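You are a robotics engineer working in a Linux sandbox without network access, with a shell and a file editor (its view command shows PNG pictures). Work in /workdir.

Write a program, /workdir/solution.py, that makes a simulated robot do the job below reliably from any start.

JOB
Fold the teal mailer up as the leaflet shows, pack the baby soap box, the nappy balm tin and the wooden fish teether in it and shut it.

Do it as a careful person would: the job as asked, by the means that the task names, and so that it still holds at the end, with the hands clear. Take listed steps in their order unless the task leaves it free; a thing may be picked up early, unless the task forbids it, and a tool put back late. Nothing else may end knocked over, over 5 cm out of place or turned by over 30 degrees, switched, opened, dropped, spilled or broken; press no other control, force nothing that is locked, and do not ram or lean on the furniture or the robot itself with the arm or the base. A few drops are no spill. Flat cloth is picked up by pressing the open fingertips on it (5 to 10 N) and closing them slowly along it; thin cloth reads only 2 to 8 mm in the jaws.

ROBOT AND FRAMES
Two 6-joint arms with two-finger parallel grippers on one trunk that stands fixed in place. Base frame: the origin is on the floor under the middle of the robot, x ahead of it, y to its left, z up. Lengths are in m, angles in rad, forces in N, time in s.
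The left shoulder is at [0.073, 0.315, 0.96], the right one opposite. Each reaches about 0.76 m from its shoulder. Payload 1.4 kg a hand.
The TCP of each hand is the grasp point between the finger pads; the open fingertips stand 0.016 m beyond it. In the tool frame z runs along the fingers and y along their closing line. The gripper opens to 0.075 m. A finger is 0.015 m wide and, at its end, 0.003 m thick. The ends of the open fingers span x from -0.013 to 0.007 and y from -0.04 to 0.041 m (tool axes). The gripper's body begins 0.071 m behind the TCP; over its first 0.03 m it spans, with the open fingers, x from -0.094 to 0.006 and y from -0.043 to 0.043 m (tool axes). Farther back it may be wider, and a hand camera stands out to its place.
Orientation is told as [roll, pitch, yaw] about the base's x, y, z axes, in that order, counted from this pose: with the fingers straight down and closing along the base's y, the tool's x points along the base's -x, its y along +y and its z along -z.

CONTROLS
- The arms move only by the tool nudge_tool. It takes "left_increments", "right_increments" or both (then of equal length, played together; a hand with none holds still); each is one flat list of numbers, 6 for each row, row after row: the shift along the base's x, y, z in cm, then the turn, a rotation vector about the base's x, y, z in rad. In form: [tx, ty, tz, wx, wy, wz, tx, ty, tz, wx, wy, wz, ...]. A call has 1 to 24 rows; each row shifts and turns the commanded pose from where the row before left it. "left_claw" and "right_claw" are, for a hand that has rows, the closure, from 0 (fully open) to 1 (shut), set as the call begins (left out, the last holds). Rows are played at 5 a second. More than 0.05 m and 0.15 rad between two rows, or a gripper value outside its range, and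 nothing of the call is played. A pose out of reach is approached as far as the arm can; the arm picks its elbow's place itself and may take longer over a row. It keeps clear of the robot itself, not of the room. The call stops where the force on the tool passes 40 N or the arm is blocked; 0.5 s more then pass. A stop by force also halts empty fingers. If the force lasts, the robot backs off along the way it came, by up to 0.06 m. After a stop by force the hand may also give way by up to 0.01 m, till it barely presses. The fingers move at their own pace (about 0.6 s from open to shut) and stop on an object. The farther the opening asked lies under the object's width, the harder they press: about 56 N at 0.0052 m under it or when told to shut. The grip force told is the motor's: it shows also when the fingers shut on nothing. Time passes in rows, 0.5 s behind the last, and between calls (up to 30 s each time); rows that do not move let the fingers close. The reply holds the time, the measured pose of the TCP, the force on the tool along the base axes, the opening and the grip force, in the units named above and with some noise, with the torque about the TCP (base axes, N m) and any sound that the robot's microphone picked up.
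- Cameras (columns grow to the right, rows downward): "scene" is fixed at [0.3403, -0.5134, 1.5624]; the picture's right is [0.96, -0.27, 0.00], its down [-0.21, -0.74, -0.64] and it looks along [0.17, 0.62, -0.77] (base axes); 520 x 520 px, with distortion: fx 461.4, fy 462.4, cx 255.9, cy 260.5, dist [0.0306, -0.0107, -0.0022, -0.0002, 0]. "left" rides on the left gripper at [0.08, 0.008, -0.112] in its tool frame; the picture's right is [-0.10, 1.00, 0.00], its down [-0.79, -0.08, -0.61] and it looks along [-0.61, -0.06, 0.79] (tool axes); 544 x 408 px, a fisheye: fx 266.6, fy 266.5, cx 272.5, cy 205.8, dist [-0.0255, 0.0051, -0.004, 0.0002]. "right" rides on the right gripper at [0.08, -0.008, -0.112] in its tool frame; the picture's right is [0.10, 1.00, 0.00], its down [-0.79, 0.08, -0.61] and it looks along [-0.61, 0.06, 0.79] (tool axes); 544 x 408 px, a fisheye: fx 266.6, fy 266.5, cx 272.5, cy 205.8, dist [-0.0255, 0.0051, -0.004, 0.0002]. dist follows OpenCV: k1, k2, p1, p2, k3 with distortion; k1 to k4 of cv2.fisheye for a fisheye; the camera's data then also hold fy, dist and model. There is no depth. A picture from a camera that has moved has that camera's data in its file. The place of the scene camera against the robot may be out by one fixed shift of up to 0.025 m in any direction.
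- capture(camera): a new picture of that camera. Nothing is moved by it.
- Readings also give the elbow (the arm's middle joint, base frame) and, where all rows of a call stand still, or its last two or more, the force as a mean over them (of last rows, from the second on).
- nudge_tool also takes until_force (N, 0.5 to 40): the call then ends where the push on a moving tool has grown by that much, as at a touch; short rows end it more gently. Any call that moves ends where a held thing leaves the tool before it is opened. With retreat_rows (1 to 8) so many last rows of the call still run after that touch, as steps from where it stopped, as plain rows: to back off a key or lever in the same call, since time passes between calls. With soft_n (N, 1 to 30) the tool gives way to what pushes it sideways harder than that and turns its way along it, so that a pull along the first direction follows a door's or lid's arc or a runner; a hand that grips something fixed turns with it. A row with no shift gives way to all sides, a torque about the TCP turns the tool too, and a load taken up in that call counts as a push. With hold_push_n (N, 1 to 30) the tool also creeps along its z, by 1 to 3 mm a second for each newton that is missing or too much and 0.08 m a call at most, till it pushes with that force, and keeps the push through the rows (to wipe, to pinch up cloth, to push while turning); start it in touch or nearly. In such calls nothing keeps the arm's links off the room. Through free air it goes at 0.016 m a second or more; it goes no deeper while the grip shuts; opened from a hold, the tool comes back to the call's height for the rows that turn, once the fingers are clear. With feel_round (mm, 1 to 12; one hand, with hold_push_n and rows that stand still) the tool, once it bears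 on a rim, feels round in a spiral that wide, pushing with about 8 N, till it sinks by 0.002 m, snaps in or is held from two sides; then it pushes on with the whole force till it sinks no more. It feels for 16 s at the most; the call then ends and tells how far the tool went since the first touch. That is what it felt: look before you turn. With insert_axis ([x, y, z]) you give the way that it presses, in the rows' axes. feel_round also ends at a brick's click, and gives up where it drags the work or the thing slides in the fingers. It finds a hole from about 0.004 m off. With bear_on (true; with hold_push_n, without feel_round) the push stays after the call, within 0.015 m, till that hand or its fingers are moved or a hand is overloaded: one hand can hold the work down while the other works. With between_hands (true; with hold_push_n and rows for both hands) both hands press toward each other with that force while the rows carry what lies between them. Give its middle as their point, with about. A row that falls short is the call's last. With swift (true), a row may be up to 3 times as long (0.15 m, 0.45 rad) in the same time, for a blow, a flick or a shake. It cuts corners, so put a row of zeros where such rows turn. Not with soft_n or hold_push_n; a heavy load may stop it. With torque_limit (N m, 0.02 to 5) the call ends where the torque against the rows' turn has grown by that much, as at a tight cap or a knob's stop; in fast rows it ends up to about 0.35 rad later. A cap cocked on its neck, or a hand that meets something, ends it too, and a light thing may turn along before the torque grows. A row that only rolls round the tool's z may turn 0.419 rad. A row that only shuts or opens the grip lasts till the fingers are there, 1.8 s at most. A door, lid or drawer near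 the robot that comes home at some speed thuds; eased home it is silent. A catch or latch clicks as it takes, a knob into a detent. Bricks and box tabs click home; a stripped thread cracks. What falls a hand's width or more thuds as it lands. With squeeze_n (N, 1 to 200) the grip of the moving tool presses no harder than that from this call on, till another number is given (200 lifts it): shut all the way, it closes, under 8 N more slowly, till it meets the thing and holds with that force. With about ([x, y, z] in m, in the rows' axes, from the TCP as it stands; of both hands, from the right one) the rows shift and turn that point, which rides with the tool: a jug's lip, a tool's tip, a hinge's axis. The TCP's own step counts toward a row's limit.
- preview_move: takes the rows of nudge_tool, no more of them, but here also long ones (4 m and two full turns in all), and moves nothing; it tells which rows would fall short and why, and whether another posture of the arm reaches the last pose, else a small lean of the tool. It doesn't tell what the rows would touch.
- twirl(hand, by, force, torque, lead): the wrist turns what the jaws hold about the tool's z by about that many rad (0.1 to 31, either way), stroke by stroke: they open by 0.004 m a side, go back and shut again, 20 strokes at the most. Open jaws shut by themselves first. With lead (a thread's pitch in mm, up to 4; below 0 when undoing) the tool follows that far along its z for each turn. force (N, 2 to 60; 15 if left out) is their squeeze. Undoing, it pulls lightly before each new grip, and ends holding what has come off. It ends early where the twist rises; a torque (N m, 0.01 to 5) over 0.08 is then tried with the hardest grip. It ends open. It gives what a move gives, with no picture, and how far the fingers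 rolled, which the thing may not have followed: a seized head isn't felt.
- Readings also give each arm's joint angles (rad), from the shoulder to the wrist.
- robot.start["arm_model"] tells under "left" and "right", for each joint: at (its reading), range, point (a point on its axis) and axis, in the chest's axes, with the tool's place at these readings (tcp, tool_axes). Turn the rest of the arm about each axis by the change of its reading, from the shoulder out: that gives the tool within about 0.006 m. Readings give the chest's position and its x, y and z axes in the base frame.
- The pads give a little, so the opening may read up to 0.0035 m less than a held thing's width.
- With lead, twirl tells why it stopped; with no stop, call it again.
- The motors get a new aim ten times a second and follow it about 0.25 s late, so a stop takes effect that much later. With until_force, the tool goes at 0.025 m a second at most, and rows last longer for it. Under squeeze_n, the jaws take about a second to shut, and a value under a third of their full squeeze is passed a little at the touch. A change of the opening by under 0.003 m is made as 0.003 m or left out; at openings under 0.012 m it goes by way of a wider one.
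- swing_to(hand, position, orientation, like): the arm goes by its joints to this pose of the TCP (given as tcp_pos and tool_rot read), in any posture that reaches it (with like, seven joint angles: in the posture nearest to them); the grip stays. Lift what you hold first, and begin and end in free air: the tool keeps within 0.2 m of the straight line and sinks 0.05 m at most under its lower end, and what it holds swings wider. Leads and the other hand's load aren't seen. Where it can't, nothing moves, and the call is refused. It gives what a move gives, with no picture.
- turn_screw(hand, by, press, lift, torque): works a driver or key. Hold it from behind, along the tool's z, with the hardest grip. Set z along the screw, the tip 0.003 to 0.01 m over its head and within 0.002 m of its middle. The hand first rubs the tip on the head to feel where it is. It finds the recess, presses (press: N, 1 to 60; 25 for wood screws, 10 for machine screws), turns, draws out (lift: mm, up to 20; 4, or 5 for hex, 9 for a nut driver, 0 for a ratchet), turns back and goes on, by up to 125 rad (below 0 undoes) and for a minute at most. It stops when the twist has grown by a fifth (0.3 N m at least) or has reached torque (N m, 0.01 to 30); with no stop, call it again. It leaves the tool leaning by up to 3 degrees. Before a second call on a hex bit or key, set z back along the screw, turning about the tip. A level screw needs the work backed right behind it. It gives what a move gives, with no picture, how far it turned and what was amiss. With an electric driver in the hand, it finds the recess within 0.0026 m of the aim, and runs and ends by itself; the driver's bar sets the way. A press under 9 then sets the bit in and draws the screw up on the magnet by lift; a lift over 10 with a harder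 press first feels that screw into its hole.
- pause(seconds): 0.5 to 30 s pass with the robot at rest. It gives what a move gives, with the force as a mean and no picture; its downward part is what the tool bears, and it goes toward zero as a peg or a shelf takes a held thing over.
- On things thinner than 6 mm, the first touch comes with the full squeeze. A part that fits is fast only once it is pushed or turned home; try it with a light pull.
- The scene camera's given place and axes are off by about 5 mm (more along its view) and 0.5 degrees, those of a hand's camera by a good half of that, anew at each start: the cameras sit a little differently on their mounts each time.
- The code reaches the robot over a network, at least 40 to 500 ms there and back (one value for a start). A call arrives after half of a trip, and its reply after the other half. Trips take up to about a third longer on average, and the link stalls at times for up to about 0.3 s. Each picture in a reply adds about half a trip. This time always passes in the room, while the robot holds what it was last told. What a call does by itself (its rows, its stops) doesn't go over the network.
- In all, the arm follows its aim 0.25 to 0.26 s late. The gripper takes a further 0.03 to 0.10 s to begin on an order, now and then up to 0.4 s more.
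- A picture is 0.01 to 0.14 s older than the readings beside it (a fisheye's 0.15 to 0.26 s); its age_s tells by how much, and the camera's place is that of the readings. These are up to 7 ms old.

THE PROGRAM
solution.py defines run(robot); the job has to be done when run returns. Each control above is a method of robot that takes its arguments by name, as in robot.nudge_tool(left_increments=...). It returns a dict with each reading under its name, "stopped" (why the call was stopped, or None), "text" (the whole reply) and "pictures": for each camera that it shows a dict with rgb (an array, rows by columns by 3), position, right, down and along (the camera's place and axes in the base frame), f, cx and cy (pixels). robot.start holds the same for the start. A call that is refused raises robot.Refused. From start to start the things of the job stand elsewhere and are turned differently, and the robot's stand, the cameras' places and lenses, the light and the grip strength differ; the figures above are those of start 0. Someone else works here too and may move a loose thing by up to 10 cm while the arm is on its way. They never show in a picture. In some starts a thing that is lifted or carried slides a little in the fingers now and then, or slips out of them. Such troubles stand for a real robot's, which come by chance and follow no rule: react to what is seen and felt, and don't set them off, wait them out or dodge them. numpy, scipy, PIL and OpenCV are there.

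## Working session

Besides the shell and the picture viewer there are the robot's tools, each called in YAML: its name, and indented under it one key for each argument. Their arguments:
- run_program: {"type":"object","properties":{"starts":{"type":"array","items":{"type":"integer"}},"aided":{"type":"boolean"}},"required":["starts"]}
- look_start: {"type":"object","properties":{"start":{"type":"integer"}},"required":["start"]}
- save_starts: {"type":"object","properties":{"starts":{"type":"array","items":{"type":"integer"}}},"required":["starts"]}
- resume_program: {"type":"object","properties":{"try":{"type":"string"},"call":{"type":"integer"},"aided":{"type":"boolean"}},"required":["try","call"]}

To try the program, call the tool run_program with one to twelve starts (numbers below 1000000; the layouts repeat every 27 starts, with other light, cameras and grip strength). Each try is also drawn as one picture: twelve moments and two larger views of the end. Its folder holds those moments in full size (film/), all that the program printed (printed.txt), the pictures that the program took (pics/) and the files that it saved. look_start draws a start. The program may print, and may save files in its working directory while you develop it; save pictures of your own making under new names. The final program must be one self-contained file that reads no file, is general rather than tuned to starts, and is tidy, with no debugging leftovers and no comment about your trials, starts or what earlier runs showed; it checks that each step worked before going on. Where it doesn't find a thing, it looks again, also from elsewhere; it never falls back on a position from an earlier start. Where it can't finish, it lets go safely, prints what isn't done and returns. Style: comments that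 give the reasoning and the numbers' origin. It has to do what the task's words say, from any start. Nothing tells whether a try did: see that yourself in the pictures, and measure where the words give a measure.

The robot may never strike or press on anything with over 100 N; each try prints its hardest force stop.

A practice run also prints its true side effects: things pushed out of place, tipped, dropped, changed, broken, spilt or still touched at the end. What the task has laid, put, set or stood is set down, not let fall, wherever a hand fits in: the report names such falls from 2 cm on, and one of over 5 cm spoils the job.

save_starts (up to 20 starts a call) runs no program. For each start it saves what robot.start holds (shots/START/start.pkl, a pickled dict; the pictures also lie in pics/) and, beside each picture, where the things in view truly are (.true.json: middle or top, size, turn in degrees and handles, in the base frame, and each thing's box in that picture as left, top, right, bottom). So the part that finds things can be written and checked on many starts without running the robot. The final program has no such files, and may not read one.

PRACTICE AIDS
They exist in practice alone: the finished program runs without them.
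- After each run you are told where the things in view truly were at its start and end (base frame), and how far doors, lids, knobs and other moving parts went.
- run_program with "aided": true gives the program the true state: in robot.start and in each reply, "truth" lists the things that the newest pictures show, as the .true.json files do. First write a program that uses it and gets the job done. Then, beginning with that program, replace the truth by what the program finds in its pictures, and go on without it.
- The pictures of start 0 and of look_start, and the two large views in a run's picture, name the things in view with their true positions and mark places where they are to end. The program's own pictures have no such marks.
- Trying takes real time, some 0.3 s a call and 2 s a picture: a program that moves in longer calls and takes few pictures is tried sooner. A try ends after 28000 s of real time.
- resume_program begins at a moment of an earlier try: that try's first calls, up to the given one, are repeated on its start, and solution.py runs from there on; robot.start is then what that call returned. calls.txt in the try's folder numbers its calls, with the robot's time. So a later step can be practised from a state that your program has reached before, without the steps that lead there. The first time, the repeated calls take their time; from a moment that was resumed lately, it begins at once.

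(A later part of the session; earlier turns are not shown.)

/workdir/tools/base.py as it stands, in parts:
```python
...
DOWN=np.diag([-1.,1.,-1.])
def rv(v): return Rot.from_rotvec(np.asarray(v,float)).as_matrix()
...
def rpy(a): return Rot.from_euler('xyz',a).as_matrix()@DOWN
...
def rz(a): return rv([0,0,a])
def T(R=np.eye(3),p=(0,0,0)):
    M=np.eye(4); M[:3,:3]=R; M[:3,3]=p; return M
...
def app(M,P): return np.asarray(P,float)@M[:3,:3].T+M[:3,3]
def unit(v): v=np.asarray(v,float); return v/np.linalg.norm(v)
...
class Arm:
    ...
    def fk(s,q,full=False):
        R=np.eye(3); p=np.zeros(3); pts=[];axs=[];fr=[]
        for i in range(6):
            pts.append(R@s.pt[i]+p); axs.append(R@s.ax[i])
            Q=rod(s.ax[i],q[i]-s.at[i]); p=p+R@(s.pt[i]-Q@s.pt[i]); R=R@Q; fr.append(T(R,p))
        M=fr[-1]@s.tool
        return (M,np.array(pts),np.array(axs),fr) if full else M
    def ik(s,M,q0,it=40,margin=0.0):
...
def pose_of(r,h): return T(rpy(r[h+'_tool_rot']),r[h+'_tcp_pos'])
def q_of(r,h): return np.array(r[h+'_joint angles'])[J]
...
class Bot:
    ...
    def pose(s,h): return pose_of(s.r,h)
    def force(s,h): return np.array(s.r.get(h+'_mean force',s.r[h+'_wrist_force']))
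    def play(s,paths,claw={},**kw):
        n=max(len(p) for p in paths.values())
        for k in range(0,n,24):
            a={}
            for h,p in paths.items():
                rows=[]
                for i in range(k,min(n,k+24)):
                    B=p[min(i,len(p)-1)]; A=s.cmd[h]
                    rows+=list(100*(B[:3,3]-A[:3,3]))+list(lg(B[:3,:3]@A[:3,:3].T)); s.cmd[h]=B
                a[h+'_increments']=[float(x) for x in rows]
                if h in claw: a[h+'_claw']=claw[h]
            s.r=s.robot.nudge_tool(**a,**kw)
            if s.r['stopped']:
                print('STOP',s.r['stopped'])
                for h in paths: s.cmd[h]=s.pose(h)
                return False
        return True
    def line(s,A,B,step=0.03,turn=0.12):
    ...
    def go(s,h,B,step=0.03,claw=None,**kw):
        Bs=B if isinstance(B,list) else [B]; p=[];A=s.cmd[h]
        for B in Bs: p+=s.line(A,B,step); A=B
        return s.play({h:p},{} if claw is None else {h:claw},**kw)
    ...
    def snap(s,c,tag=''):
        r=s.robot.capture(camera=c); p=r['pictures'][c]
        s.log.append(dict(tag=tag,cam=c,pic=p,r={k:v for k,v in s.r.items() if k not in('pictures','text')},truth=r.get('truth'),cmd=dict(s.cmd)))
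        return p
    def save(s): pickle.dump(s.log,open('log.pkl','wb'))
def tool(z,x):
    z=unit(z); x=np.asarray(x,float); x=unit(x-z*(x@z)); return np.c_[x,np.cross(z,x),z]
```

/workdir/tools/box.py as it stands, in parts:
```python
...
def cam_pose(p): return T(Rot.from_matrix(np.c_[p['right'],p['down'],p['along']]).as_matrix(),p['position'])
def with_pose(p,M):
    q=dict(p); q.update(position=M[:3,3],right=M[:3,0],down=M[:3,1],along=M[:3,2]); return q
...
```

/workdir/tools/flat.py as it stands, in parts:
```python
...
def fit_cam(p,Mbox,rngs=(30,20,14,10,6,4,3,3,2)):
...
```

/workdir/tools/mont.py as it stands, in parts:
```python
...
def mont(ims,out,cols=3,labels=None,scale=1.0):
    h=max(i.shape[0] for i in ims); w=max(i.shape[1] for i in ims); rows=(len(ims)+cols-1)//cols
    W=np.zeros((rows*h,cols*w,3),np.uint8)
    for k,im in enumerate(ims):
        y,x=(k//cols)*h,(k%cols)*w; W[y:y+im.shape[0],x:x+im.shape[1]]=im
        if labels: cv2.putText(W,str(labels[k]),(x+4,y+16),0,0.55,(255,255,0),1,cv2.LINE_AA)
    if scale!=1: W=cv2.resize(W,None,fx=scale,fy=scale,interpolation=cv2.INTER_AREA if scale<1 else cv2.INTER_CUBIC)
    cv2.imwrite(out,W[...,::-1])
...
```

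run_program:
  starts: [9]
  aided: true

```text
start 9: the program ran to its end; ended at 187 s after 176 calls; force stops 0; side effects: none; picture: runs/005_start9/film.png
truly, at the start (base frame, m): teal mailer middle [0.333, 0.003, 0.741], turned -91.0 degrees; baby soap box middle [0.469, 0.451, 0.749], turned 64.0 degrees; teal mailer inside top [0.337, 0.003, 0.743], turned -91.0 degrees; nappy balm tin middle [0.491, 0.267, 0.749], turned -99.0 degrees; wooden fish teether middle [0.286, -0.413, 0.749], turned 152.0 degrees; teal mailer right outer wall middle [0.33, -0.13, 0.741], turned to -0.0 degrees (shut 90.0, open 0.0); teal mailer right wall top middle [0.329, -0.162, 0.741], turned to 0.0 degrees (shut 90.0, open 0.0); teal mailer right front ear middle [0.249, -0.119, 0.741], turned to -0.0 degrees (shut 90.0, open 0.0); teal mailer right back ear middle [0.412, -0.123, 0.741], turned to 0.0 degrees (shut 90.0, open 0.0); teal mailer right inner wall middle [0.329, -0.194, 0.741], turned to 0.0 degrees (shut 90.0, open 0.0); teal mailer front wall middle [0.25, 0.005, 0.741], turned to 0.0 degrees (shut 90.0, open 0.0); teal mailer back wall middle [0.416, 0.001, 0.741], turned to -0.0 degrees (shut 90.0, open 0.0); teal mailer left wall top middle [0.337, 0.167, 0.741], turned to 0.0 degrees (shut 90.0, open 0.0); teal mailer left outer wall middle [0.336, 0.135, 0.741], turned to -0.0 degrees (shut 90.0, open 0.0); teal mailer left front ear middle [0.254, 0.128, 0.741], turned to -0.0 degrees (shut 90.0, open 0.0); teal mailer left inner wall middle [0.338, 0.199, 0.741], turned to 0.0 degrees (shut 90.0, open 0.0)
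truly, at the end (base frame, m): teal mailer middle [0.333, 0.003, 0.741], turned -91.0 degrees; baby soap box middle [0.469, 0.451, 0.749], turned 64.0 degrees; teal mailer inside top [0.337, 0.003, 0.743], turned -91.0 degrees; nappy balm tin middle [0.491, 0.267, 0.749], turned -99.0 degrees; wooden fish teether middle [0.286, -0.413, 0.749], turned 152.0 degrees; teal mailer left inner wall middle [0.338, 0.199, 0.741], turned to 0.0 degrees (shut 90.0, open 0.0); teal mailer right outer wall middle [0.33, -0.13, 0.741], turned to -0.0 degrees (shut 90.0, open 0.0); teal mailer right wall top middle [0.329, -0.162, 0.741], turned to 0.0 degrees (shut 90.0, open 0.0); teal mailer right front ear middle [0.249, -0.119, 0.741], turned to -0.0 degrees (shut 90.0, open 0.0); teal mailer left wall top middle [0.337, 0.167, 0.741], turned to 0.0 degrees (shut 90.0, open 0.0); teal mailer right inner wall middle [0.329, -0.194, 0.741], turned to 0.0 degrees (shut 90.0, open 0.0); teal mailer right back ear middle [0.412, -0.123, 0.741], turned to 0.0 degrees (shut 90.0, open 0.0); teal mailer left outer wall middle [0.336, 0.135, 0.741], turned to -0.0 degrees (shut 90.0, open 0.0); teal mailer left front ear middle [0.254, 0.128, 0.741], turned to -0.0 degrees (shut 90.0, open 0.0); teal mailer front wall middle [0.25, 0.005, 0.741], turned to 0.0 degrees (shut 90.0, open 0.0); teal mailer back wall middle [0.416, 0.001, 0.741], turned to -0.0 degrees (shut 90.0, open 0.0)
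truly, parts that move: teal mailer right outer wall turns from 90 (shut) to 0 (open) degrees: -0 at the start, -0 to -0 on the way, -0 at the end; teal mailer right wall top turns from 90 (shut) to 0 (open) degrees: 0 at the start, 0 to 0 on the way, 0 at the end; teal mailer right front ear turns from 90 (shut) to 0 (open) degrees: -0 at the start, -0 to -0 on the way, -0 at the end; teal mailer right back ear turns from 90 (shut) to 0 (open) degrees: 0 at the start, 0 to 0 on the way, 0 at the end; teal mailer right inner wall turns from 90 (shut) to 0 (open) degrees: 0 at the start, 0 to 0 on the way, 0 at the end; teal mailer front wall turns from 90 (shut) to 0 (open) degrees: 0 at the start, 0 to 0 on the way, 0 at the end; teal mailer back wall turns from 90 (shut) to 0 (open) degrees: -0 at the start, -0 to -0 on the way, -0 at the end; teal mailer left wall top turns from 90 (shut) to 0 (open) degrees: 0 at the start, 0 to 0 on the way, 0 at the end
0 0 [(840.0, 1.1), (836.9, 0.1), (833.7, 1.9), (829.9, 1.1), (828.0, 1.8), (825.3, 2.2), (821.0, 0.3), (818.7, 0.9), (815.9, 2.2), (812.4, 0.3), (808.9, 0.9), (805.3, 0.5)]
0.5 0 [(838.6, 1.3), (835.4, 0.8), (832.4, 2.0), (829.1, 0.8), (825.7, 0.9), (823.0, 2.2), (821.0, 1.4), (817.9, 0.9), (814.9, 0.2), (811.3, 0.9), (808.7, 0.3), (805.8, 1.7)]
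-0.5 0 [(888.1, 0.3), (884.5, 1.2), (881.4, 1.9), (878.5, 1.2), (875.6, 0.9), (871.9, 1.2), (868.9, 1.1), (866.9, 0.8), (863.2, 0.5), (860.3, 1.3), (856.9, 1.4), (854.5, 1.3)]
0 0.4 [(937.7, 1.3), (933.6, 0.8), (930.9, 1.3), (927.8, 1.1), (925.3, 1.5), (921.5, 1.4), (919.0, 0.6), (916.8, 0.9), (913.3, 0.7), (910.1, 0.3), (907.3, 0.8), (904.3, 1.3)]
0 -0.4 [(892.0, 0.7), (889.3, 1.8), (885.9, 0.7), (882.7, 1.3), (879.6, 0.9), (876.5, 1.3), (872.8, 0.3), (870.3, 1.8), (867.7, 1.6), (864.6, 1.1), (860.4, 1.2), (858.4, 1.8)]
0 -0.8 [(892.1, 1.8), (889.0, 0.6), (885.9, 2.0), (883.0, 1.0), (880.6, 2.1), (877.2, 1.8), (874.0, 1.1), (871.5, 2.4), (868.1, 2.1), (864.7, 2.5), (861.8, 2.6), (858.5, 1.8)]
0 -1.1 [(892.5, 2.4), (889.3, 2.5), (886.1, 1.4), (883.3, 1.2), (880.7, 1.5), (878.7, 1.9), (878.7, 2.3), (876.1, -1.3), (874.4, 2.5), (870.6, -1.6), (870.6, -1.3), (868.1, 1.9)]
0.9 0 [(951.1, 1.9), (948.5, 1.1), (945.9, 1.0), (942.7, 0.0), (940.2, 1.7), (936.1, 0.3), (933.3, 1.2), (929.7, 1.5), (926.9, 0.8), (924.4, 0.6), (921.3, 1.8), (917.6, 2.1)]
```

```bash
cd /workdir && python3 -c "
import sys; sys.path.insert(0,'tools')
from base import *; from mont import mont
L=pickle.load(open('runs/005_start9/log.pkl','rb'))
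for e in L[:9]: print(e['r']['right_tcp_pos'],e['cmd']['right'][:3,3],e['r']['right_tool_rot'],e['r']['left_tcp_pos'],e['r']['right_joint angles'],[k for k in e['r'] if 'short' in k])
mont([L[i]['pic']['rgb'][:300,100:450] for i in range(6)],'v/a.png',3,scale=1.4)"
```

```text
[0.2555, -0.1412, 0.8701] [ 0.256 -0.14   0.87 ] [0.005, 0.003, 0.005] [0.2994, 0.0504, 0.8594] [0.583, 0.155, 0.0, 2.11, 0.876, 1.566, 0.578] []
[0.2558, -0.1407, 0.8694] [ 0.256 -0.14   0.87 ] [0.001, 0.004, 0.002] [0.2995, 0.0504, 0.8594] [0.585, 0.159, 0.0, 2.108, 0.876, 1.567, 0.583] []
[0.2993, -0.183, 0.8693] [ 0.3   -0.184  0.87 ] [0.005, 0.005, 1.562] [0.2995, 0.0503, 0.8594] [0.593, 0.168, 0.0, 2.1, 0.881, 1.573, -0.969] []
[0.3002, -0.183, 0.8693] [ 0.3   -0.184  0.87 ] [0.002, 0.002, 1.566] [0.2995, 0.0502, 0.8594] [0.592, 0.164, 0.0, 2.101, 0.878, 1.573, -0.976] []
[0.2696, -0.1712, 0.869] [ 0.2693 -0.1716  0.87  ] [0.0, 0.003, 0.806] [0.2995, 0.0502, 0.8594] [0.59, 0.166, 0.0, 2.103, 0.878, 1.571, -0.216] []
[0.2715, -0.1055, 0.8691] [ 0.2726 -0.1055  0.87  ] [-0.002, 0.002, -0.892] [0.2996, 0.0503, 0.8591] [0.59, 0.159, 0.0, 2.108, 0.876, 1.569, 1.482] []
[0.2862, -0.1188, 0.8692] [ 0.3377 -0.1627  0.87  ] [-0.002, -0.002, -1.51] [0.2996, 0.0503, 0.8591] [0.541, 0.084, 0.0, 2.194, 0.866, 1.571, 2.051] []
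[0.2873, -0.1192, 0.8213] [ 0.33  -0.07   0.738] [-0.004, 0.004, -1.517] [0.2803, 0.2985, 0.9299] [0.534, 0.194, 0.0, 2.292, 0.658, 1.567, 2.053] []
[0.2934, -0.1254, 0.8198] [ 0.3355 -0.0753  0.736 ] [-0.358, 0.358, -1.588] [0.2803, 0.2985, 0.93] [0.262, 0.464, 0.0, 2.112, 0.84, 1.147, 1.726] []
```

View /workdir/v/a.png

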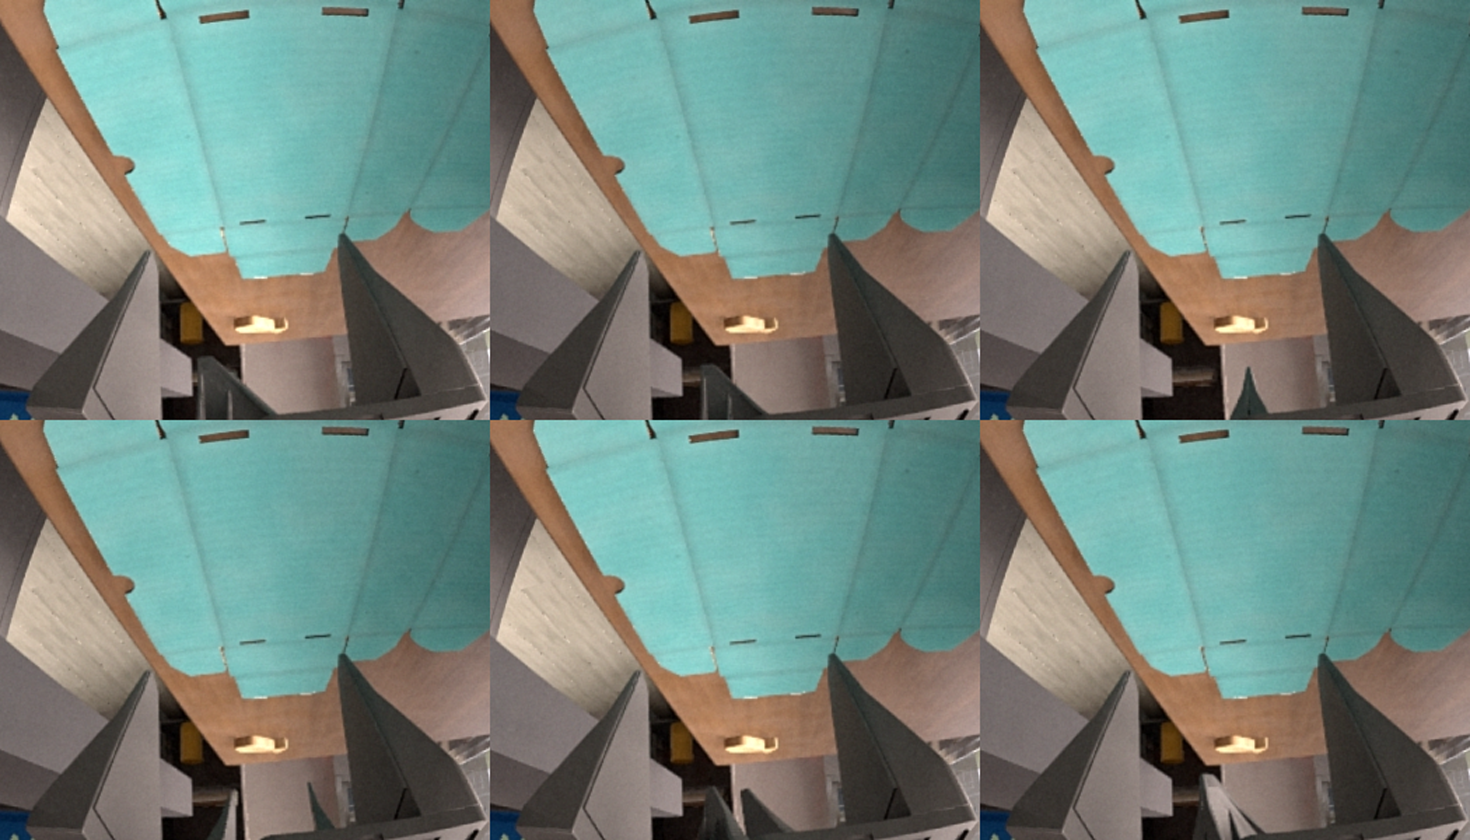

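```bash
cd /workdir && python3 - <<'E'
s=open('tools/base.py').read()
s=s.replace("""            if s.r['stopped']:
                print('STOP',s.r['stopped'])
                for h in paths: s.cmd[h]=s.pose(h)
                return False
        return True""","""            extra=[l for l in s.r['text'].split('\\n') if not l.startswith(('time_s','left_','right_','chest','left joints','right joints'))]
            if extra: print('  !',extra)
            if s.r['stopped'] or any('short' in l for l in extra):
                for h in paths: s.cmd[h]=s.pose(h)
                return False
        return True
    def solve(s,h,M):
        a=s.arm[h]; best=None; d=M[:2,3]-a.pt[0][:2]; sg=np.sign(a.ax[0][2])
        for r in (0,1.3,-1.3):
            q,e=a.ik(M,[sg*np.arctan2(d[1],d[0]),.6,1.4,.6,1.57,r],margin=.03)
            if best is None or e<best[1]-1e-4: best=(q,e)
            if e<1e-4: break
        return best
    def fly(s,h,M,claw=None):
        a=s.arm[h]; q0,_=a.ik(s.cmd[h],q_of(s.r,h)); q1,e=s.solve(h,M)
        if e>1e-3: print('  unreachable',h,M[:3,3],q1,e); M=a.fk(q1)
        n=int(np.abs(q1-q0).max()/.2)+1
        W=[a.fk(q0+(q1-q0)*(i+1)/n) for i in range(n-1)]+[M]; z=min(s.cmd[h][2,3],M[2,3])
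        for w in W: w[2,3]=max(w[2,3],z)
        return s.go(h,W,claw=claw)""")
open('tools/base.py','w').write(s)
E
cat > solution.py <<'E'
import sys; sys.path.insert(0,'/workdir/tools')
from base import *
def run(robot):
    b=Bot(robot)
    b.fly('right',T(rpy([0,0,0]),[0.25,-0.2,0.93]))
    b.fly('left',T(rz(-np.pi/2)@rv([0,-.2,0])@DOWN,[0.3,-0.035,0.93]),claw=0)
    b.fly('left',T(rv([0,.45,0])@DOWN,[0.33,0.05,0.9]),claw=0)
    z=unit([0.0,1,-.35])
    for a,claw in ((0,0),(0,1),(-1.57,1),(-1.57,0),(-.8,.5),(-2.9,1)):
        R=rv(z*a)@tool(z,[0,0,1]); p=np.array([0.21,0.07,0.83])+R[:,0]*.044
        b.fly('right',T(R,p),claw=claw); b.r=robot.pause(seconds=.5); b.snap('left'); 
    b.fly('left',T(rpy([0,0,-.5]),[0.28,0.3,0.93]))
    for tx,ty in ((0,0),(.5,0),(-.5,0),(0,.4),(0,-.4),(0,-.8),(0,-1.1),(.9,0)):
        R=rz(.8)@rv([tx,ty,0])@DOWN; tip=np.array([.33,-.07,.765])
        M=T(R,tip-.016*R[:,2]); b.fly('right',T(R,M[:3,3]+[0,0,.05]),claw=1); b.go('right',M)
        z=[]
        for k in range(16):
            b.go('right',T(R,b.cmd['right'][:3,3]-[0,0,.003])); z.append((round(1000*app(b.pose('right'),[0,0,.016])[2],1),b.force('right')[2]))
            if b.force('right')[2]>9: break
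        print(tx,ty,[(float(a),float(c)) for a,c in z[-7:]]); b.snap('right','touch')
        b.go('right',T(R,M[:3,3]+[0,0,.05]))
    b.save()
E
```

```text
(no output)
```

run_program:
  starts: [9]

```text
start 9: the program ran to its end; ended at 133 s after 110 calls; force stops 1, the hardest at 161 N; side effects: none; picture: runs/006_start9/film.png
truly, at the start (base frame, m): teal mailer middle [0.333, 0.003, 0.741], turned -91.0 degrees; baby soap box middle [0.469, 0.451, 0.749], turned 64.0 degrees; teal mailer inside top [0.337, 0.003, 0.743], turned -91.0 degrees; nappy balm tin middle [0.491, 0.267, 0.749], turned -99.0 degrees; wooden fish teether middle [0.286, -0.413, 0.749], turned 152.0 degrees; teal mailer right outer wall middle [0.33, -0.13, 0.741], turned to -0.0 degrees (shut 90.0, open 0.0); teal mailer right wall top middle [0.329, -0.162, 0.741], turned to 0.0 degrees (shut 90.0, open 0.0); teal mailer right front ear middle [0.249, -0.119, 0.741], turned to -0.0 degrees (shut 90.0, open 0.0); teal mailer right back ear middle [0.412, -0.123, 0.741], turned to 0.0 degrees (shut 90.0, open 0.0); teal mailer right inner wall middle [0.329, -0.194, 0.741], turned to 0.0 degrees (shut 90.0, open 0.0); teal mailer front wall middle [0.25, 0.005, 0.741], turned to 0.0 degrees (shut 90.0, open 0.0); teal mailer back wall middle [0.416, 0.001, 0.741], turned to -0.0 degrees (shut 90.0, open 0.0); teal mailer left wall top middle [0.337, 0.167, 0.741], turned to 0.0 degrees (shut 90.0, open 0.0); teal mailer left outer wall middle [0.336, 0.135, 0.741], turned to -0.0 degrees (shut 90.0, open 0.0); teal mailer left front ear middle [0.254, 0.128, 0.741], turned to -0.0 degrees (shut 90.0, open 0.0); teal mailer left inner wall middle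 [0.338, 0.199, 0.741], turned to 0.0 degrees (shut 90.0, open 0.0)
truly, at the end (base frame, m): teal mailer middle [0.333, 0.008, 0.742], turned -92.0 degrees; baby soap box middle [0.469, 0.451, 0.749], turned 64.0 degrees; teal mailer inside top [0.337, 0.008, 0.743], turned -92.0 degrees; nappy balm tin middle [0.491, 0.267, 0.749], turned -99.0 degrees; wooden fish teether middle [0.286, -0.413, 0.749], turned 152.0 degrees; teal mailer right outer wall middle [0.329, -0.125, 0.742], turned to 0.0 degrees (shut 90.0, open 0.0); teal mailer right wall top middle [0.328, -0.157, 0.742], turned to -0.0 degrees (shut 90.0, open 0.0); teal mailer right back ear middle [0.411, -0.118, 0.742], turned to 0.0 degrees (shut 90.0, open 0.0); teal mailer right front ear middle [0.248, -0.113, 0.742], turned to 0.0 degrees (shut 90.0, open 0.0); teal mailer right inner wall middle [0.327, -0.189, 0.742], turned to -0.0 degrees (shut 90.0, open 0.0); teal mailer back wall middle [0.417, 0.005, 0.741], turned to 0.0 degrees (shut 90.0, open 0.0); teal mailer front wall middle [0.251, 0.01, 0.742], turned to 0.1 degrees (shut 90.0, open 0.0); teal mailer right lid wing middle [0.495, -0.111, 0.742], turned to 0.0 degrees (shut 90.0, open 0.0); teal mailer lid middle [0.498, 0.003, 0.742], turned to 0.0 degrees (shut 90.0, open 0.0); teal mailer left inner wall middle [0.34, 0.204, 0.742], turned to -0.0 degrees (shut 90.0, open 0.0); teal mailer left outer wall middle [0.338, 0.14, 0.742], turned to 0.1 degrees (shut 90.0, open 0.0)
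truly, parts that move: teal mailer right outer wall turns from 90 (shut) to 0 (open) degrees: -0 at the start, -0 to -0 on the way, 0 at the end; teal mailer right wall top turns from 90 (shut) to 0 (open) degrees: 0 at the start, 0 to 0 on the way, -0 at the end; teal mailer right front ear turns from 90 (shut) to 0 (open) degrees: -0 at the start, -0 to -0 on the way, 0 at the end; teal mailer right back ear turns from 90 (shut) to 0 (open) degrees: 0 at the start, 0 to 0 on the way, 0 at the end; teal mailer right inner wall turns from 90 (shut) to 0 (open) degrees: 0 at the start, 0 to 0 on the way, -0 at the end; teal mailer front wall turns from 90 (shut) to 0 (open) degrees: 0 at the start, 0 to 0.1 on the way, 0.1 at the end; teal mailer back wall turns from 90 (shut) to 0 (open) degrees: -0 at the start, -0 to -0 on the way, 0 at the end; teal mailer left wall top turns from 90 (shut) to 0 (open) degrees: 0 at the start, 0 to 0 on the way, 0 at the end
 so far: 1']
  ! ['stops so far: 1']
  ! ['stops so far: 1']
  ! ['stops so far: 1']
  ! ['stops so far: 1']
  ! ['stops so far: 1']
  ! ['stops so far: 1']
  ! ['stops so far: 1']
  ! ['stops so far: 1']
  ! ['stops so far: 1']
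-0.5 0 [(752.1, 0.2), (749.7, 0.4), (746.4, 0.7), (742.8, 1.1), (741.9, 5.0), (741.3, 7.4), (740.7, 9.9)]
  ! ['stops so far: 1']
  ! ['stops so far: 1']
  ! ['stops so far: 1']
  ! ['stops so far: 1']
  ! ['stops so far: 1']
  ! ['stops so far: 1']
  ! ['stops so far: 1']
  ! ['stops so far: 1']
  ! ['stops so far: 1']
  ! ['stops so far: 1']
  ! ['stops so far: 1']
0 0.4 [(753.2, 0.2), (749.7, 0.5), (747.1, 0.2), (744.3, 0.4), (743.4, 4.5), (742.9, 6.7), (742.5, 10.1)]
  ! ['stops so far: 1']
  ! ['stops so far: 1']
  ! ['stops so far: 1']
  ! ['stops so far: 1']
  ! ['stops so far: 1']
  ! ['stops so far: 1']
  ! ['stops so far: 1']
0 -0.4 [(754.9, 1.2), (752.5, 1.3), (749.5, 2.0), (748.3, 10.9)]
  ! ['stops so far: 1']
  ! ['stops so far: 1']
  ! ['stops so far: 1']
  ! ['stops so far: 1']
  ! ['stops so far: 1']
  ! ['stops so far: 1']
  ! ['stops so far: 1']
  ! ['stops so far: 1']
  ! ['stops so far: 1']
  ! ['stops so far: 1']
0 -0.8 [(755.9, 6.2), (755.8, 5.7), (756.0, 5.0), (755.8, 5.1), (755.7, 7.0), (755.7, 8.7), (755.4, 9.2)]
  ! ['stops so far: 1']
  ! ['stops so far: 1']
  ! ['stops so far: 2, the hardest at 161 N', 'stopped in row 2 (right hand): the force on the tool passed its limit at 161 N (the readings are from after the stop); the commanded pose is now the measured one']
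  ! ['stops so far: 2, the hardest at 161 N']
0 -1.1 [(772.8, 32.2)]
  ! ['stops so far: 2, the hardest at 161 N']
  ! ['stops so far: 2, the hardest at 161 N']
  ! ['stops so far: 2, the hardest at 161 N']
  ! ['stops so far: 2, the hardest at 161 N']
  ! ['stops so far: 2, the hardest at 161 N']
  ! ['stops so far: 2, the hardest at 161 N']
  ! ['stops so far: 2, the hardest at 161 N']
  ! ['stops so far: 2, the hardest at 161 N']
  ! ['stops so far: 2, the hardest at 161 N']
  ! ['stops so far: 2, the hardest at 161 N']
  ! ['stops so far: 2, the hardest at 161 N']
  ! ['stops so far: 2, the hardest at 161 N']
  ! ['stops so far: 2, the hardest at 161 N']
  ! ['stops so far: 2, the hardest at 161 N']
  ! ['stops so far: 2, the hardest at 161 N']
  ! ['stops so far: 2, the hardest at 161 N']
0.9 0 [(746.1, 2.0), (745.5, 4.6), (745.1, 6.0), (745.1, 6.1), (744.7, 7.6), (744.5, 8.7), (743.4, 10.3)]
  ! ['stops so far: 2, the hardest at 161 N']
```

```bash
cd /workdir && sed -i "s/'left joints','right joints'/'left joints','right joints','stops so far'/" tools/base.py && grep -v "stops so far" runs/006_start9/printed.txt | cut -c1-400 | head; grep -m1 -B1 -A1 "stops so far" runs/006_start9/printed.txt | cut -c1-400;  python3 -c "
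import sys; sys.path.insert(0,'tools')
from base import *; from mont import mont
L=pickle.load(open('runs/006_start9/log.pkl','rb'))
mont([L[i]['pic']['rgb'][:280,0:400] for i in range(6)],'v/a.png',3,scale=1.3)"
```

```text
  unreachable left [0.33 0.05 0.9 ] [0.5794 0.9417 0.9227 1.5059 1.3305 0.5324] 0.04774722548398337
  unreachable right [0.21   0.0845 0.8715] [ 0.9202  0.7436  2.6549 -1.4132  0.9623  2.0295] 0.17726863254673111
  ! ["right hand out of reach, approached as far as the arm can: row 1 (row 1: the arm would meet the robot's body; short by 0.012 m and 0.052 rad)"]
  unreachable right [0.21   0.0845 0.8715] [ 0.9202  0.7436  2.6549 -1.4132  0.9623  2.0295] 0.17726863254673111
  ! ["right hand out of reach, approached as far as the arm can: row 1 (row 1: the arm would meet the robot's body; short by 0.013 m and 0.07 rad)"]
  ! ["right hand out of reach, approached as far as the arm can: row 6 (row 6: the arm would meet the robot's body; short by 0.007 m and 0.105 rad)"]
  ! ["right hand out of reach, approached as far as the arm can: row 1 (row 1: the arm would meet the robot's body; short by 0.006 m and 0.087 rad)"]
  unreachable right [0.1784 0.0801 0.8589] [ 0.9572  0.6743  2.6766 -1.3756  0.9963  2.0295] 0.017089128336339573
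0 0 [(755.7, 0.5), (752.5, -0.2), (750.5, 0.5), (746.6, 0.7), (744.2, 1.8), (743.1, 4.8), (742.3, 12.0)]
0.5 0 [(755.4, 2.4), (752.2, 2.0), (748.9, 1.1), (745.6, 0.8), (744.6, 3.8), (744.0, 7.1), (743.2, 11.2)]
  unreachable right [0.1784 0.0801 0.8589] [ 0.9572  0.6743  2.6766 -1.3756  0.9963  2.0295] 0.017089128336339573
  ! ["right hand out of reach, approached as far as the arm can: row 1 (row 1: the arm would meet the robot's body; short by 0.003 m and 0.07 rad)", 'stops so far: 1', "stopped in row 2 (right hand): the arm was blocked (hand on the robot's body); the commanded pose is now the measured one"]
  ! ["right hand out of reach, approached as far as the arm can: row 2 (row 2: the arm would meet the robot's body; short by 0.004 m and 0.087 rad)", 'stops so far: 1']
```

View /workdir/v/a.png

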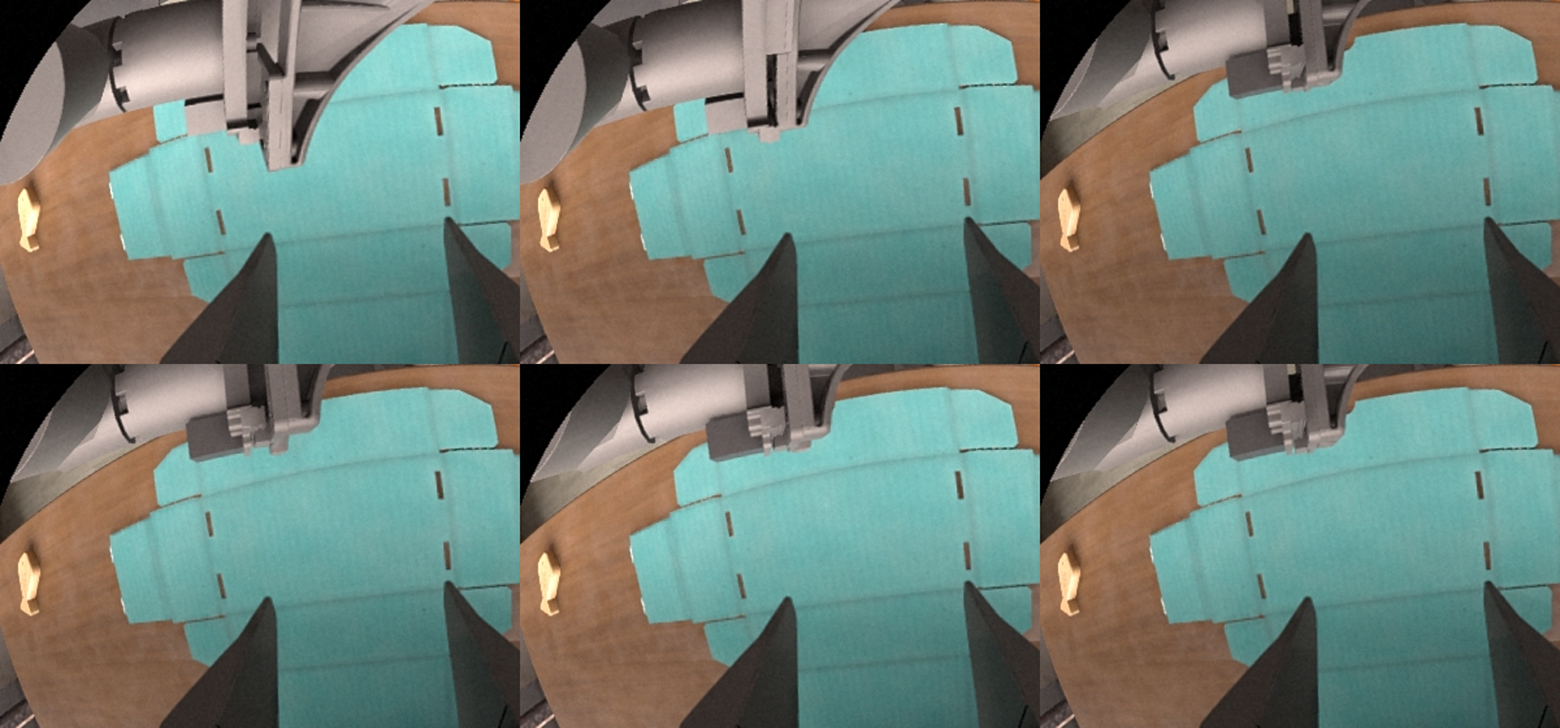

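```bash
cd /workdir && cat > solution.py <<'E'
import sys; sys.path.insert(0,'/workdir/tools')
from base import *
def run(robot):
    b=Bot(robot)
    b.fly('left',T(rpy([0,0,-.5]),[0.28,0.3,0.93]))
    todo=[(0,ty,1) for ty in (0,.2,.4,.6,.8,-.2,-.4,-.55,-.7)]+[(tx,0,1) for tx in (.2,.45,.7,.9,1.05,-.2,-.45,-.7,-.9)]+[(tx,0,0) for tx in (0,.3,.7,-.3)]+[(.6,.4,1),(.6,-.4,1)]
    for tx,ty,cl in todo:
        for yaw in (0.7,0.2,1.3,-.4,1.9,2.5,-1):
            R=rz(yaw)@rv([tx,ty,0])@DOWN; tip=np.array([.30,-.03,.762])
            if cl==0: tip[2]+=.04*abs(np.sin(tx))
            M=T(R,tip-.016*R[:,2]); q,e=b.solve('right',M)
            if e<1e-4 and abs(q[3])<1.4 and abs(q[5])<1.9 and (M[:3,3]-.2*R[:,2])[0]>.2: break
        else: print('skip',tx,ty); continue
        b.fly('right',T(R,M[:3,3]+[0,0,.05]),claw=cl); b.go('right',M,step=.008)
        z=[]
        for k in range(16):
            b.go('right',T(R,b.cmd['right'][:3,3]-[0,0,.003])); z.append(app(b.pose('right'),[0,0,.016])[2])
            if len(z)>2 and z[-3]-z[-1]<.003: break
        b.r=robot.pause(seconds=.5); b.snap('right','%g %g %g'%(tx,ty,cl))
        b.go('right',T(R,M[:3,3]+[0,0,.05]))
    b.save()
E
```

```text
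(no output)
```

run_program:
  starts: [9]

```text
start 9: the program ran to its end; ended at 347 s after 308 calls; force stops 0; side effects: none; picture: runs/007_start9/film.png
truly, at the start (base frame, m): teal mailer middle [0.333, 0.003, 0.741], turned -91.0 degrees; baby soap box middle [0.469, 0.451, 0.749], turned 64.0 degrees; teal mailer inside top [0.337, 0.003, 0.743], turned -91.0 degrees; nappy balm tin middle [0.491, 0.267, 0.749], turned -99.0 degrees; wooden fish teether middle [0.286, -0.413, 0.749], turned 152.0 degrees; teal mailer right outer wall middle [0.33, -0.13, 0.741], turned to -0.0 degrees (shut 90.0, open 0.0); teal mailer right wall top middle [0.329, -0.162, 0.741], turned to 0.0 degrees (shut 90.0, open 0.0); teal mailer right front ear middle [0.249, -0.119, 0.741], turned to -0.0 degrees (shut 90.0, open 0.0); teal mailer right back ear middle [0.412, -0.123, 0.741], turned to 0.0 degrees (shut 90.0, open 0.0); teal mailer right inner wall middle [0.329, -0.194, 0.741], turned to 0.0 degrees (shut 90.0, open 0.0); teal mailer front wall middle [0.25, 0.005, 0.741], turned to 0.0 degrees (shut 90.0, open 0.0); teal mailer back wall middle [0.416, 0.001, 0.741], turned to -0.0 degrees (shut 90.0, open 0.0); teal mailer left wall top middle [0.337, 0.167, 0.741], turned to 0.0 degrees (shut 90.0, open 0.0); teal mailer left outer wall middle [0.336, 0.135, 0.741], turned to -0.0 degrees (shut 90.0, open 0.0); teal mailer left front ear middle [0.254, 0.128, 0.741], turned to -0.0 degrees (shut 90.0, open 0.0); teal mailer left inner wall middle [0.338, 0.199, 0.741], turned to 0.0 degrees (shut 90.0, open 0.0)
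truly, at the end (base frame, m): teal mailer middle [0.334, 0.004, 0.741], turned -91.0 degrees; baby soap box middle [0.469, 0.451, 0.749], turned 64.0 degrees; teal mailer inside top [0.338, 0.004, 0.743], turned -91.0 degrees; nappy balm tin middle [0.491, 0.267, 0.749], turned -99.0 degrees; wooden fish teether middle [0.286, -0.413, 0.749], turned 152.0 degrees; teal mailer front wall middle [0.252, 0.006, 0.742], turned to 0.1 degrees (shut 90.0, open 0.0); teal mailer right outer wall middle [0.331, -0.128, 0.742], turned to 0.0 degrees (shut 90.0, open 0.0); teal mailer right front ear middle [0.25, -0.118, 0.742], turned to 0.0 degrees (shut 90.0, open 0.0); teal mailer right wall top middle [0.331, -0.161, 0.742], turned to -0.0 degrees (shut 90.0, open 0.0); teal mailer back wall middle [0.418, 0.002, 0.741], turned to -0.0 degrees (shut 90.0, open 0.0); teal mailer right back ear middle [0.413, -0.121, 0.742], turned to 0.0 degrees (shut 90.0, open 0.0); teal mailer right inner wall middle [0.33, -0.192, 0.742], turned to -0.0 degrees (shut 90.0, open 0.0); teal mailer left front ear middle [0.256, 0.13, 0.742], turned to 0.0 degrees (shut 90.0, open 0.0); teal mailer left outer wall middle [0.337, 0.137, 0.742], turned to 0.0 degrees (shut 90.0, open 0.0); teal mailer lid middle [0.499, 0.0, 0.742], turned to 0.0 degrees (shut 90.0, open 0.0); teal mailer left inner wall middle [0.339, 0.201, 0.742], turned to 0.0 degrees (shut 90.0, open 0.0)
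truly, parts that move: teal mailer right outer wall turns from 90 (shut) to 0 (open) degrees: -0 at the start, -0 to -0 on the way, 0 at the end; teal mailer right wall top turns from 90 (shut) to 0 (open) degrees: 0 at the start, 0 to 0 on the way, -0 at the end; teal mailer right front ear turns from 90 (shut) to 0 (open) degrees: -0 at the start, -0 to -0 on the way, 0 at the end; teal mailer right back ear turns from 90 (shut) to 0 (open) degrees: 0 at the start, 0 to 0 on the way, 0 at the end; teal mailer right inner wall turns from 90 (shut) to 0 (open) degrees: 0 at the start, 0 to 0 on the way, -0 at the end; teal mailer front wall turns from 90 (shut) to 0 (open) degrees: 0 at the start, 0 to 0.1 on the way, 0.1 at the end; teal mailer back wall turns from 90 (shut) to 0 (open) degrees: -0 at the start, -0 to -0 on the way, -0 at the end; teal mailer left wall top turns from 90 (shut) to 0 (open) degrees: 0 at the start, 0 to 0 on the way, 0 at the end
  unreachable right [ 0.3048 -0.026   0.8267] [0.8104 1.0874 0.9297 1.5059 1.5279 0.1017] 0.005179280459094538
skip -0.9 0
```

```bash
cd /workdir && cat > tools/c5.py <<'E'
import sys; sys.path.insert(0,'/workdir/tools')
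from flat import *
L=pickle.load(open('runs/007_start9/log.pkl','rb')); st=pickle.load(open('shots/9/start.pkl','rb'))
Mb=T(rz(np.radians(-91.3)),[.3335,.0035,.7415]); arm=Arm(st,'right')
off=np.radians([-.1,1.9,-2.6,3,1.2,-3.2])
for e in L:
    p=e['pic']; M=pose_of(e['r'],'right'); X=inv(M)@cam_pose(p); q,_=arm.ik(M,q_of(e['r'],'right'))
    C,r,ok,H,m,P=fit_cam(with_pose(p,arm.fk(q+off)@X),Mb,(20,14,10,6,4,3,3,2))
    Mt=C@inv(X@T(np.eye(3),[0,.0022,-.001])); d=-Mt[2,:3]; hgt=Mt[2,3]-.743
    print(e['tag'],'| n',ok.sum(),'sd %.1f'%(500*np.sqrt(np.linalg.inv(H)[2,2])),'d',np.round(d,2),'h %.1f'%(1000*hgt),'h-tip %.1f'%(1000*(hgt-.016*d[2])),'read %.1f'%(1000*(app(M,[0,0,.016])[2]-.743)),'Fz',e['r']['right_mean force'][2],'xy',np.round(app(inv(Mb),app(Mt,[0,0,.016]))[:2],3))
E
python3 tools/c5.py
```

```text
0 0 1 | n 190 sd 0.1 d [-0.04  0.03  1.  ] h 16.7 h-tip 0.7 read 0.1 Fz 11.21 xy [ 0.043 -0.028]
0 0.2 1 | n 217 sd 0.1 d [-0.24  0.03  0.97] h 17.8 h-tip 2.2 read 0.7 Fz 6.43 xy [ 0.043 -0.026]
0 0.4 1 | n 229 sd 0.1 d [-0.43  0.02  0.9 ] h 17.9 h-tip 3.4 read 1.1 Fz 6.42 xy [ 0.042 -0.026]
0 0.6 1 | n 233 sd 0.1 d [-0.57  0.02  0.82] h 17.5 h-tip 4.4 read 4.1 Fz 4.57 xy [ 0.039 -0.029]
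0 0.8 1 | n 237 sd 0.1 d [-0.73  0.01  0.69] h 32.9 h-tip 21.9 read 20.0 Fz 9.53 xy [ 0.036 -0.029]
0 -0.2 1 | n 176 sd 0.2 d [0.16 0.04 0.99] h 17.2 h-tip 1.4 read 2.4 Fz 16.14 xy [ 0.043 -0.027]
0 -0.4 1 | n 196 sd 0.2 d [0.35 0.05 0.94] h 16.9 h-tip 1.9 read 5.1 Fz 19.67 xy [ 0.043 -0.027]
0 -0.55 1 | n 189 sd 0.1 d [0.49 0.06 0.87] h 16.7 h-tip 2.8 read 7.5 Fz 24.79 xy [ 0.043 -0.027]
0 -0.7 1 | n 210 sd 0.1 d [0.61 0.03 0.79] h 15.8 h-tip 3.2 read 10.7 Fz 12.39 xy [ 0.043 -0.026]
0.2 0 1 | n 180 sd 0.1 d [-0.03 -0.18  0.98] h 16.3 h-tip 0.6 read 0.8 Fz 11.57 xy [ 0.045 -0.029]
0.45 0 1 | n 177 sd 0.1 d [-0.02 -0.41  0.91] h 15.5 h-tip 0.9 read 2.6 Fz 6.46 xy [ 0.043 -0.029]
0.7 0 1 | n 141 sd 0.1 d [-0.01 -0.63  0.78] h 13.6 h-tip 1.1 read 3.5 Fz 4.39 xy [ 0.042 -0.03 ]
0.9 0 1 | n 113 sd 0.1 d [-0.01 -0.78  0.63] h 11.4 h-tip 1.3 read 3.8 Fz 3.89 xy [ 0.041 -0.031]
1.05 0 1 | n 93 sd 0.1 d [ 0.   -0.86  0.51] h 9.5 h-tip 1.4 read 3.7 Fz 3.0 xy [ 0.039 -0.031]
-0.2 0 1 | n 185 sd 0.2 d [-0.05  0.23  0.97] h 16.5 h-tip 1.0 read -0.6 Fz 9.75 xy [ 0.045 -0.028]
-0.45 0 1 | n 189 sd 0.2 d [-0.05  0.48  0.88] h 15.5 h-tip 1.5 read -1.7 Fz 10.14 xy [ 0.044 -0.027]
-0.7 0 1 | n 168 sd 0.2 d [-0.06  0.68  0.73] h 14.2 h-tip 2.5 read -1.8 Fz 6.01 xy [ 0.042 -0.025]
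0 0 0 | n 184 sd 0.2 d [-0.05  0.03  1.  ] h 17.9 h-tip 1.9 read 1.1 Fz 11.13 xy [ 0.045 -0.029]
0.3 0 0 | n 168 sd 0.2 d [-0.03 -0.26  0.97] h 26.4 h-tip 11.0 read 11.3 Fz 11.92 xy [ 0.043 -0.031]
0.7 0 0 | n 177 sd 0.1 d [-0.01 -0.63  0.78] h 38.0 h-tip 25.5 read 27.4 Fz 7.16 xy [ 0.04 -0.03]
-0.3 0 0 | n 170 sd 0.2 d [-0.05  0.32  0.95] h 28.2 h-tip 13.0 read 11.5 Fz 9.89 xy [ 0.042 -0.03 ]
0.6 0.4 1 | n 169 sd 0.1 d [-0.38 -0.53  0.76] h 16.4 h-tip 4.3 read 5.3 Fz 4.98 xy [ 0.04  -0.032]
0.6 -0.4 1 | n 186 sd 0.1 d [ 0.35 -0.54  0.77] h 15.1 h-tip 2.7 read 8.3 Fz 9.07 xy [ 0.041 -0.032]
```

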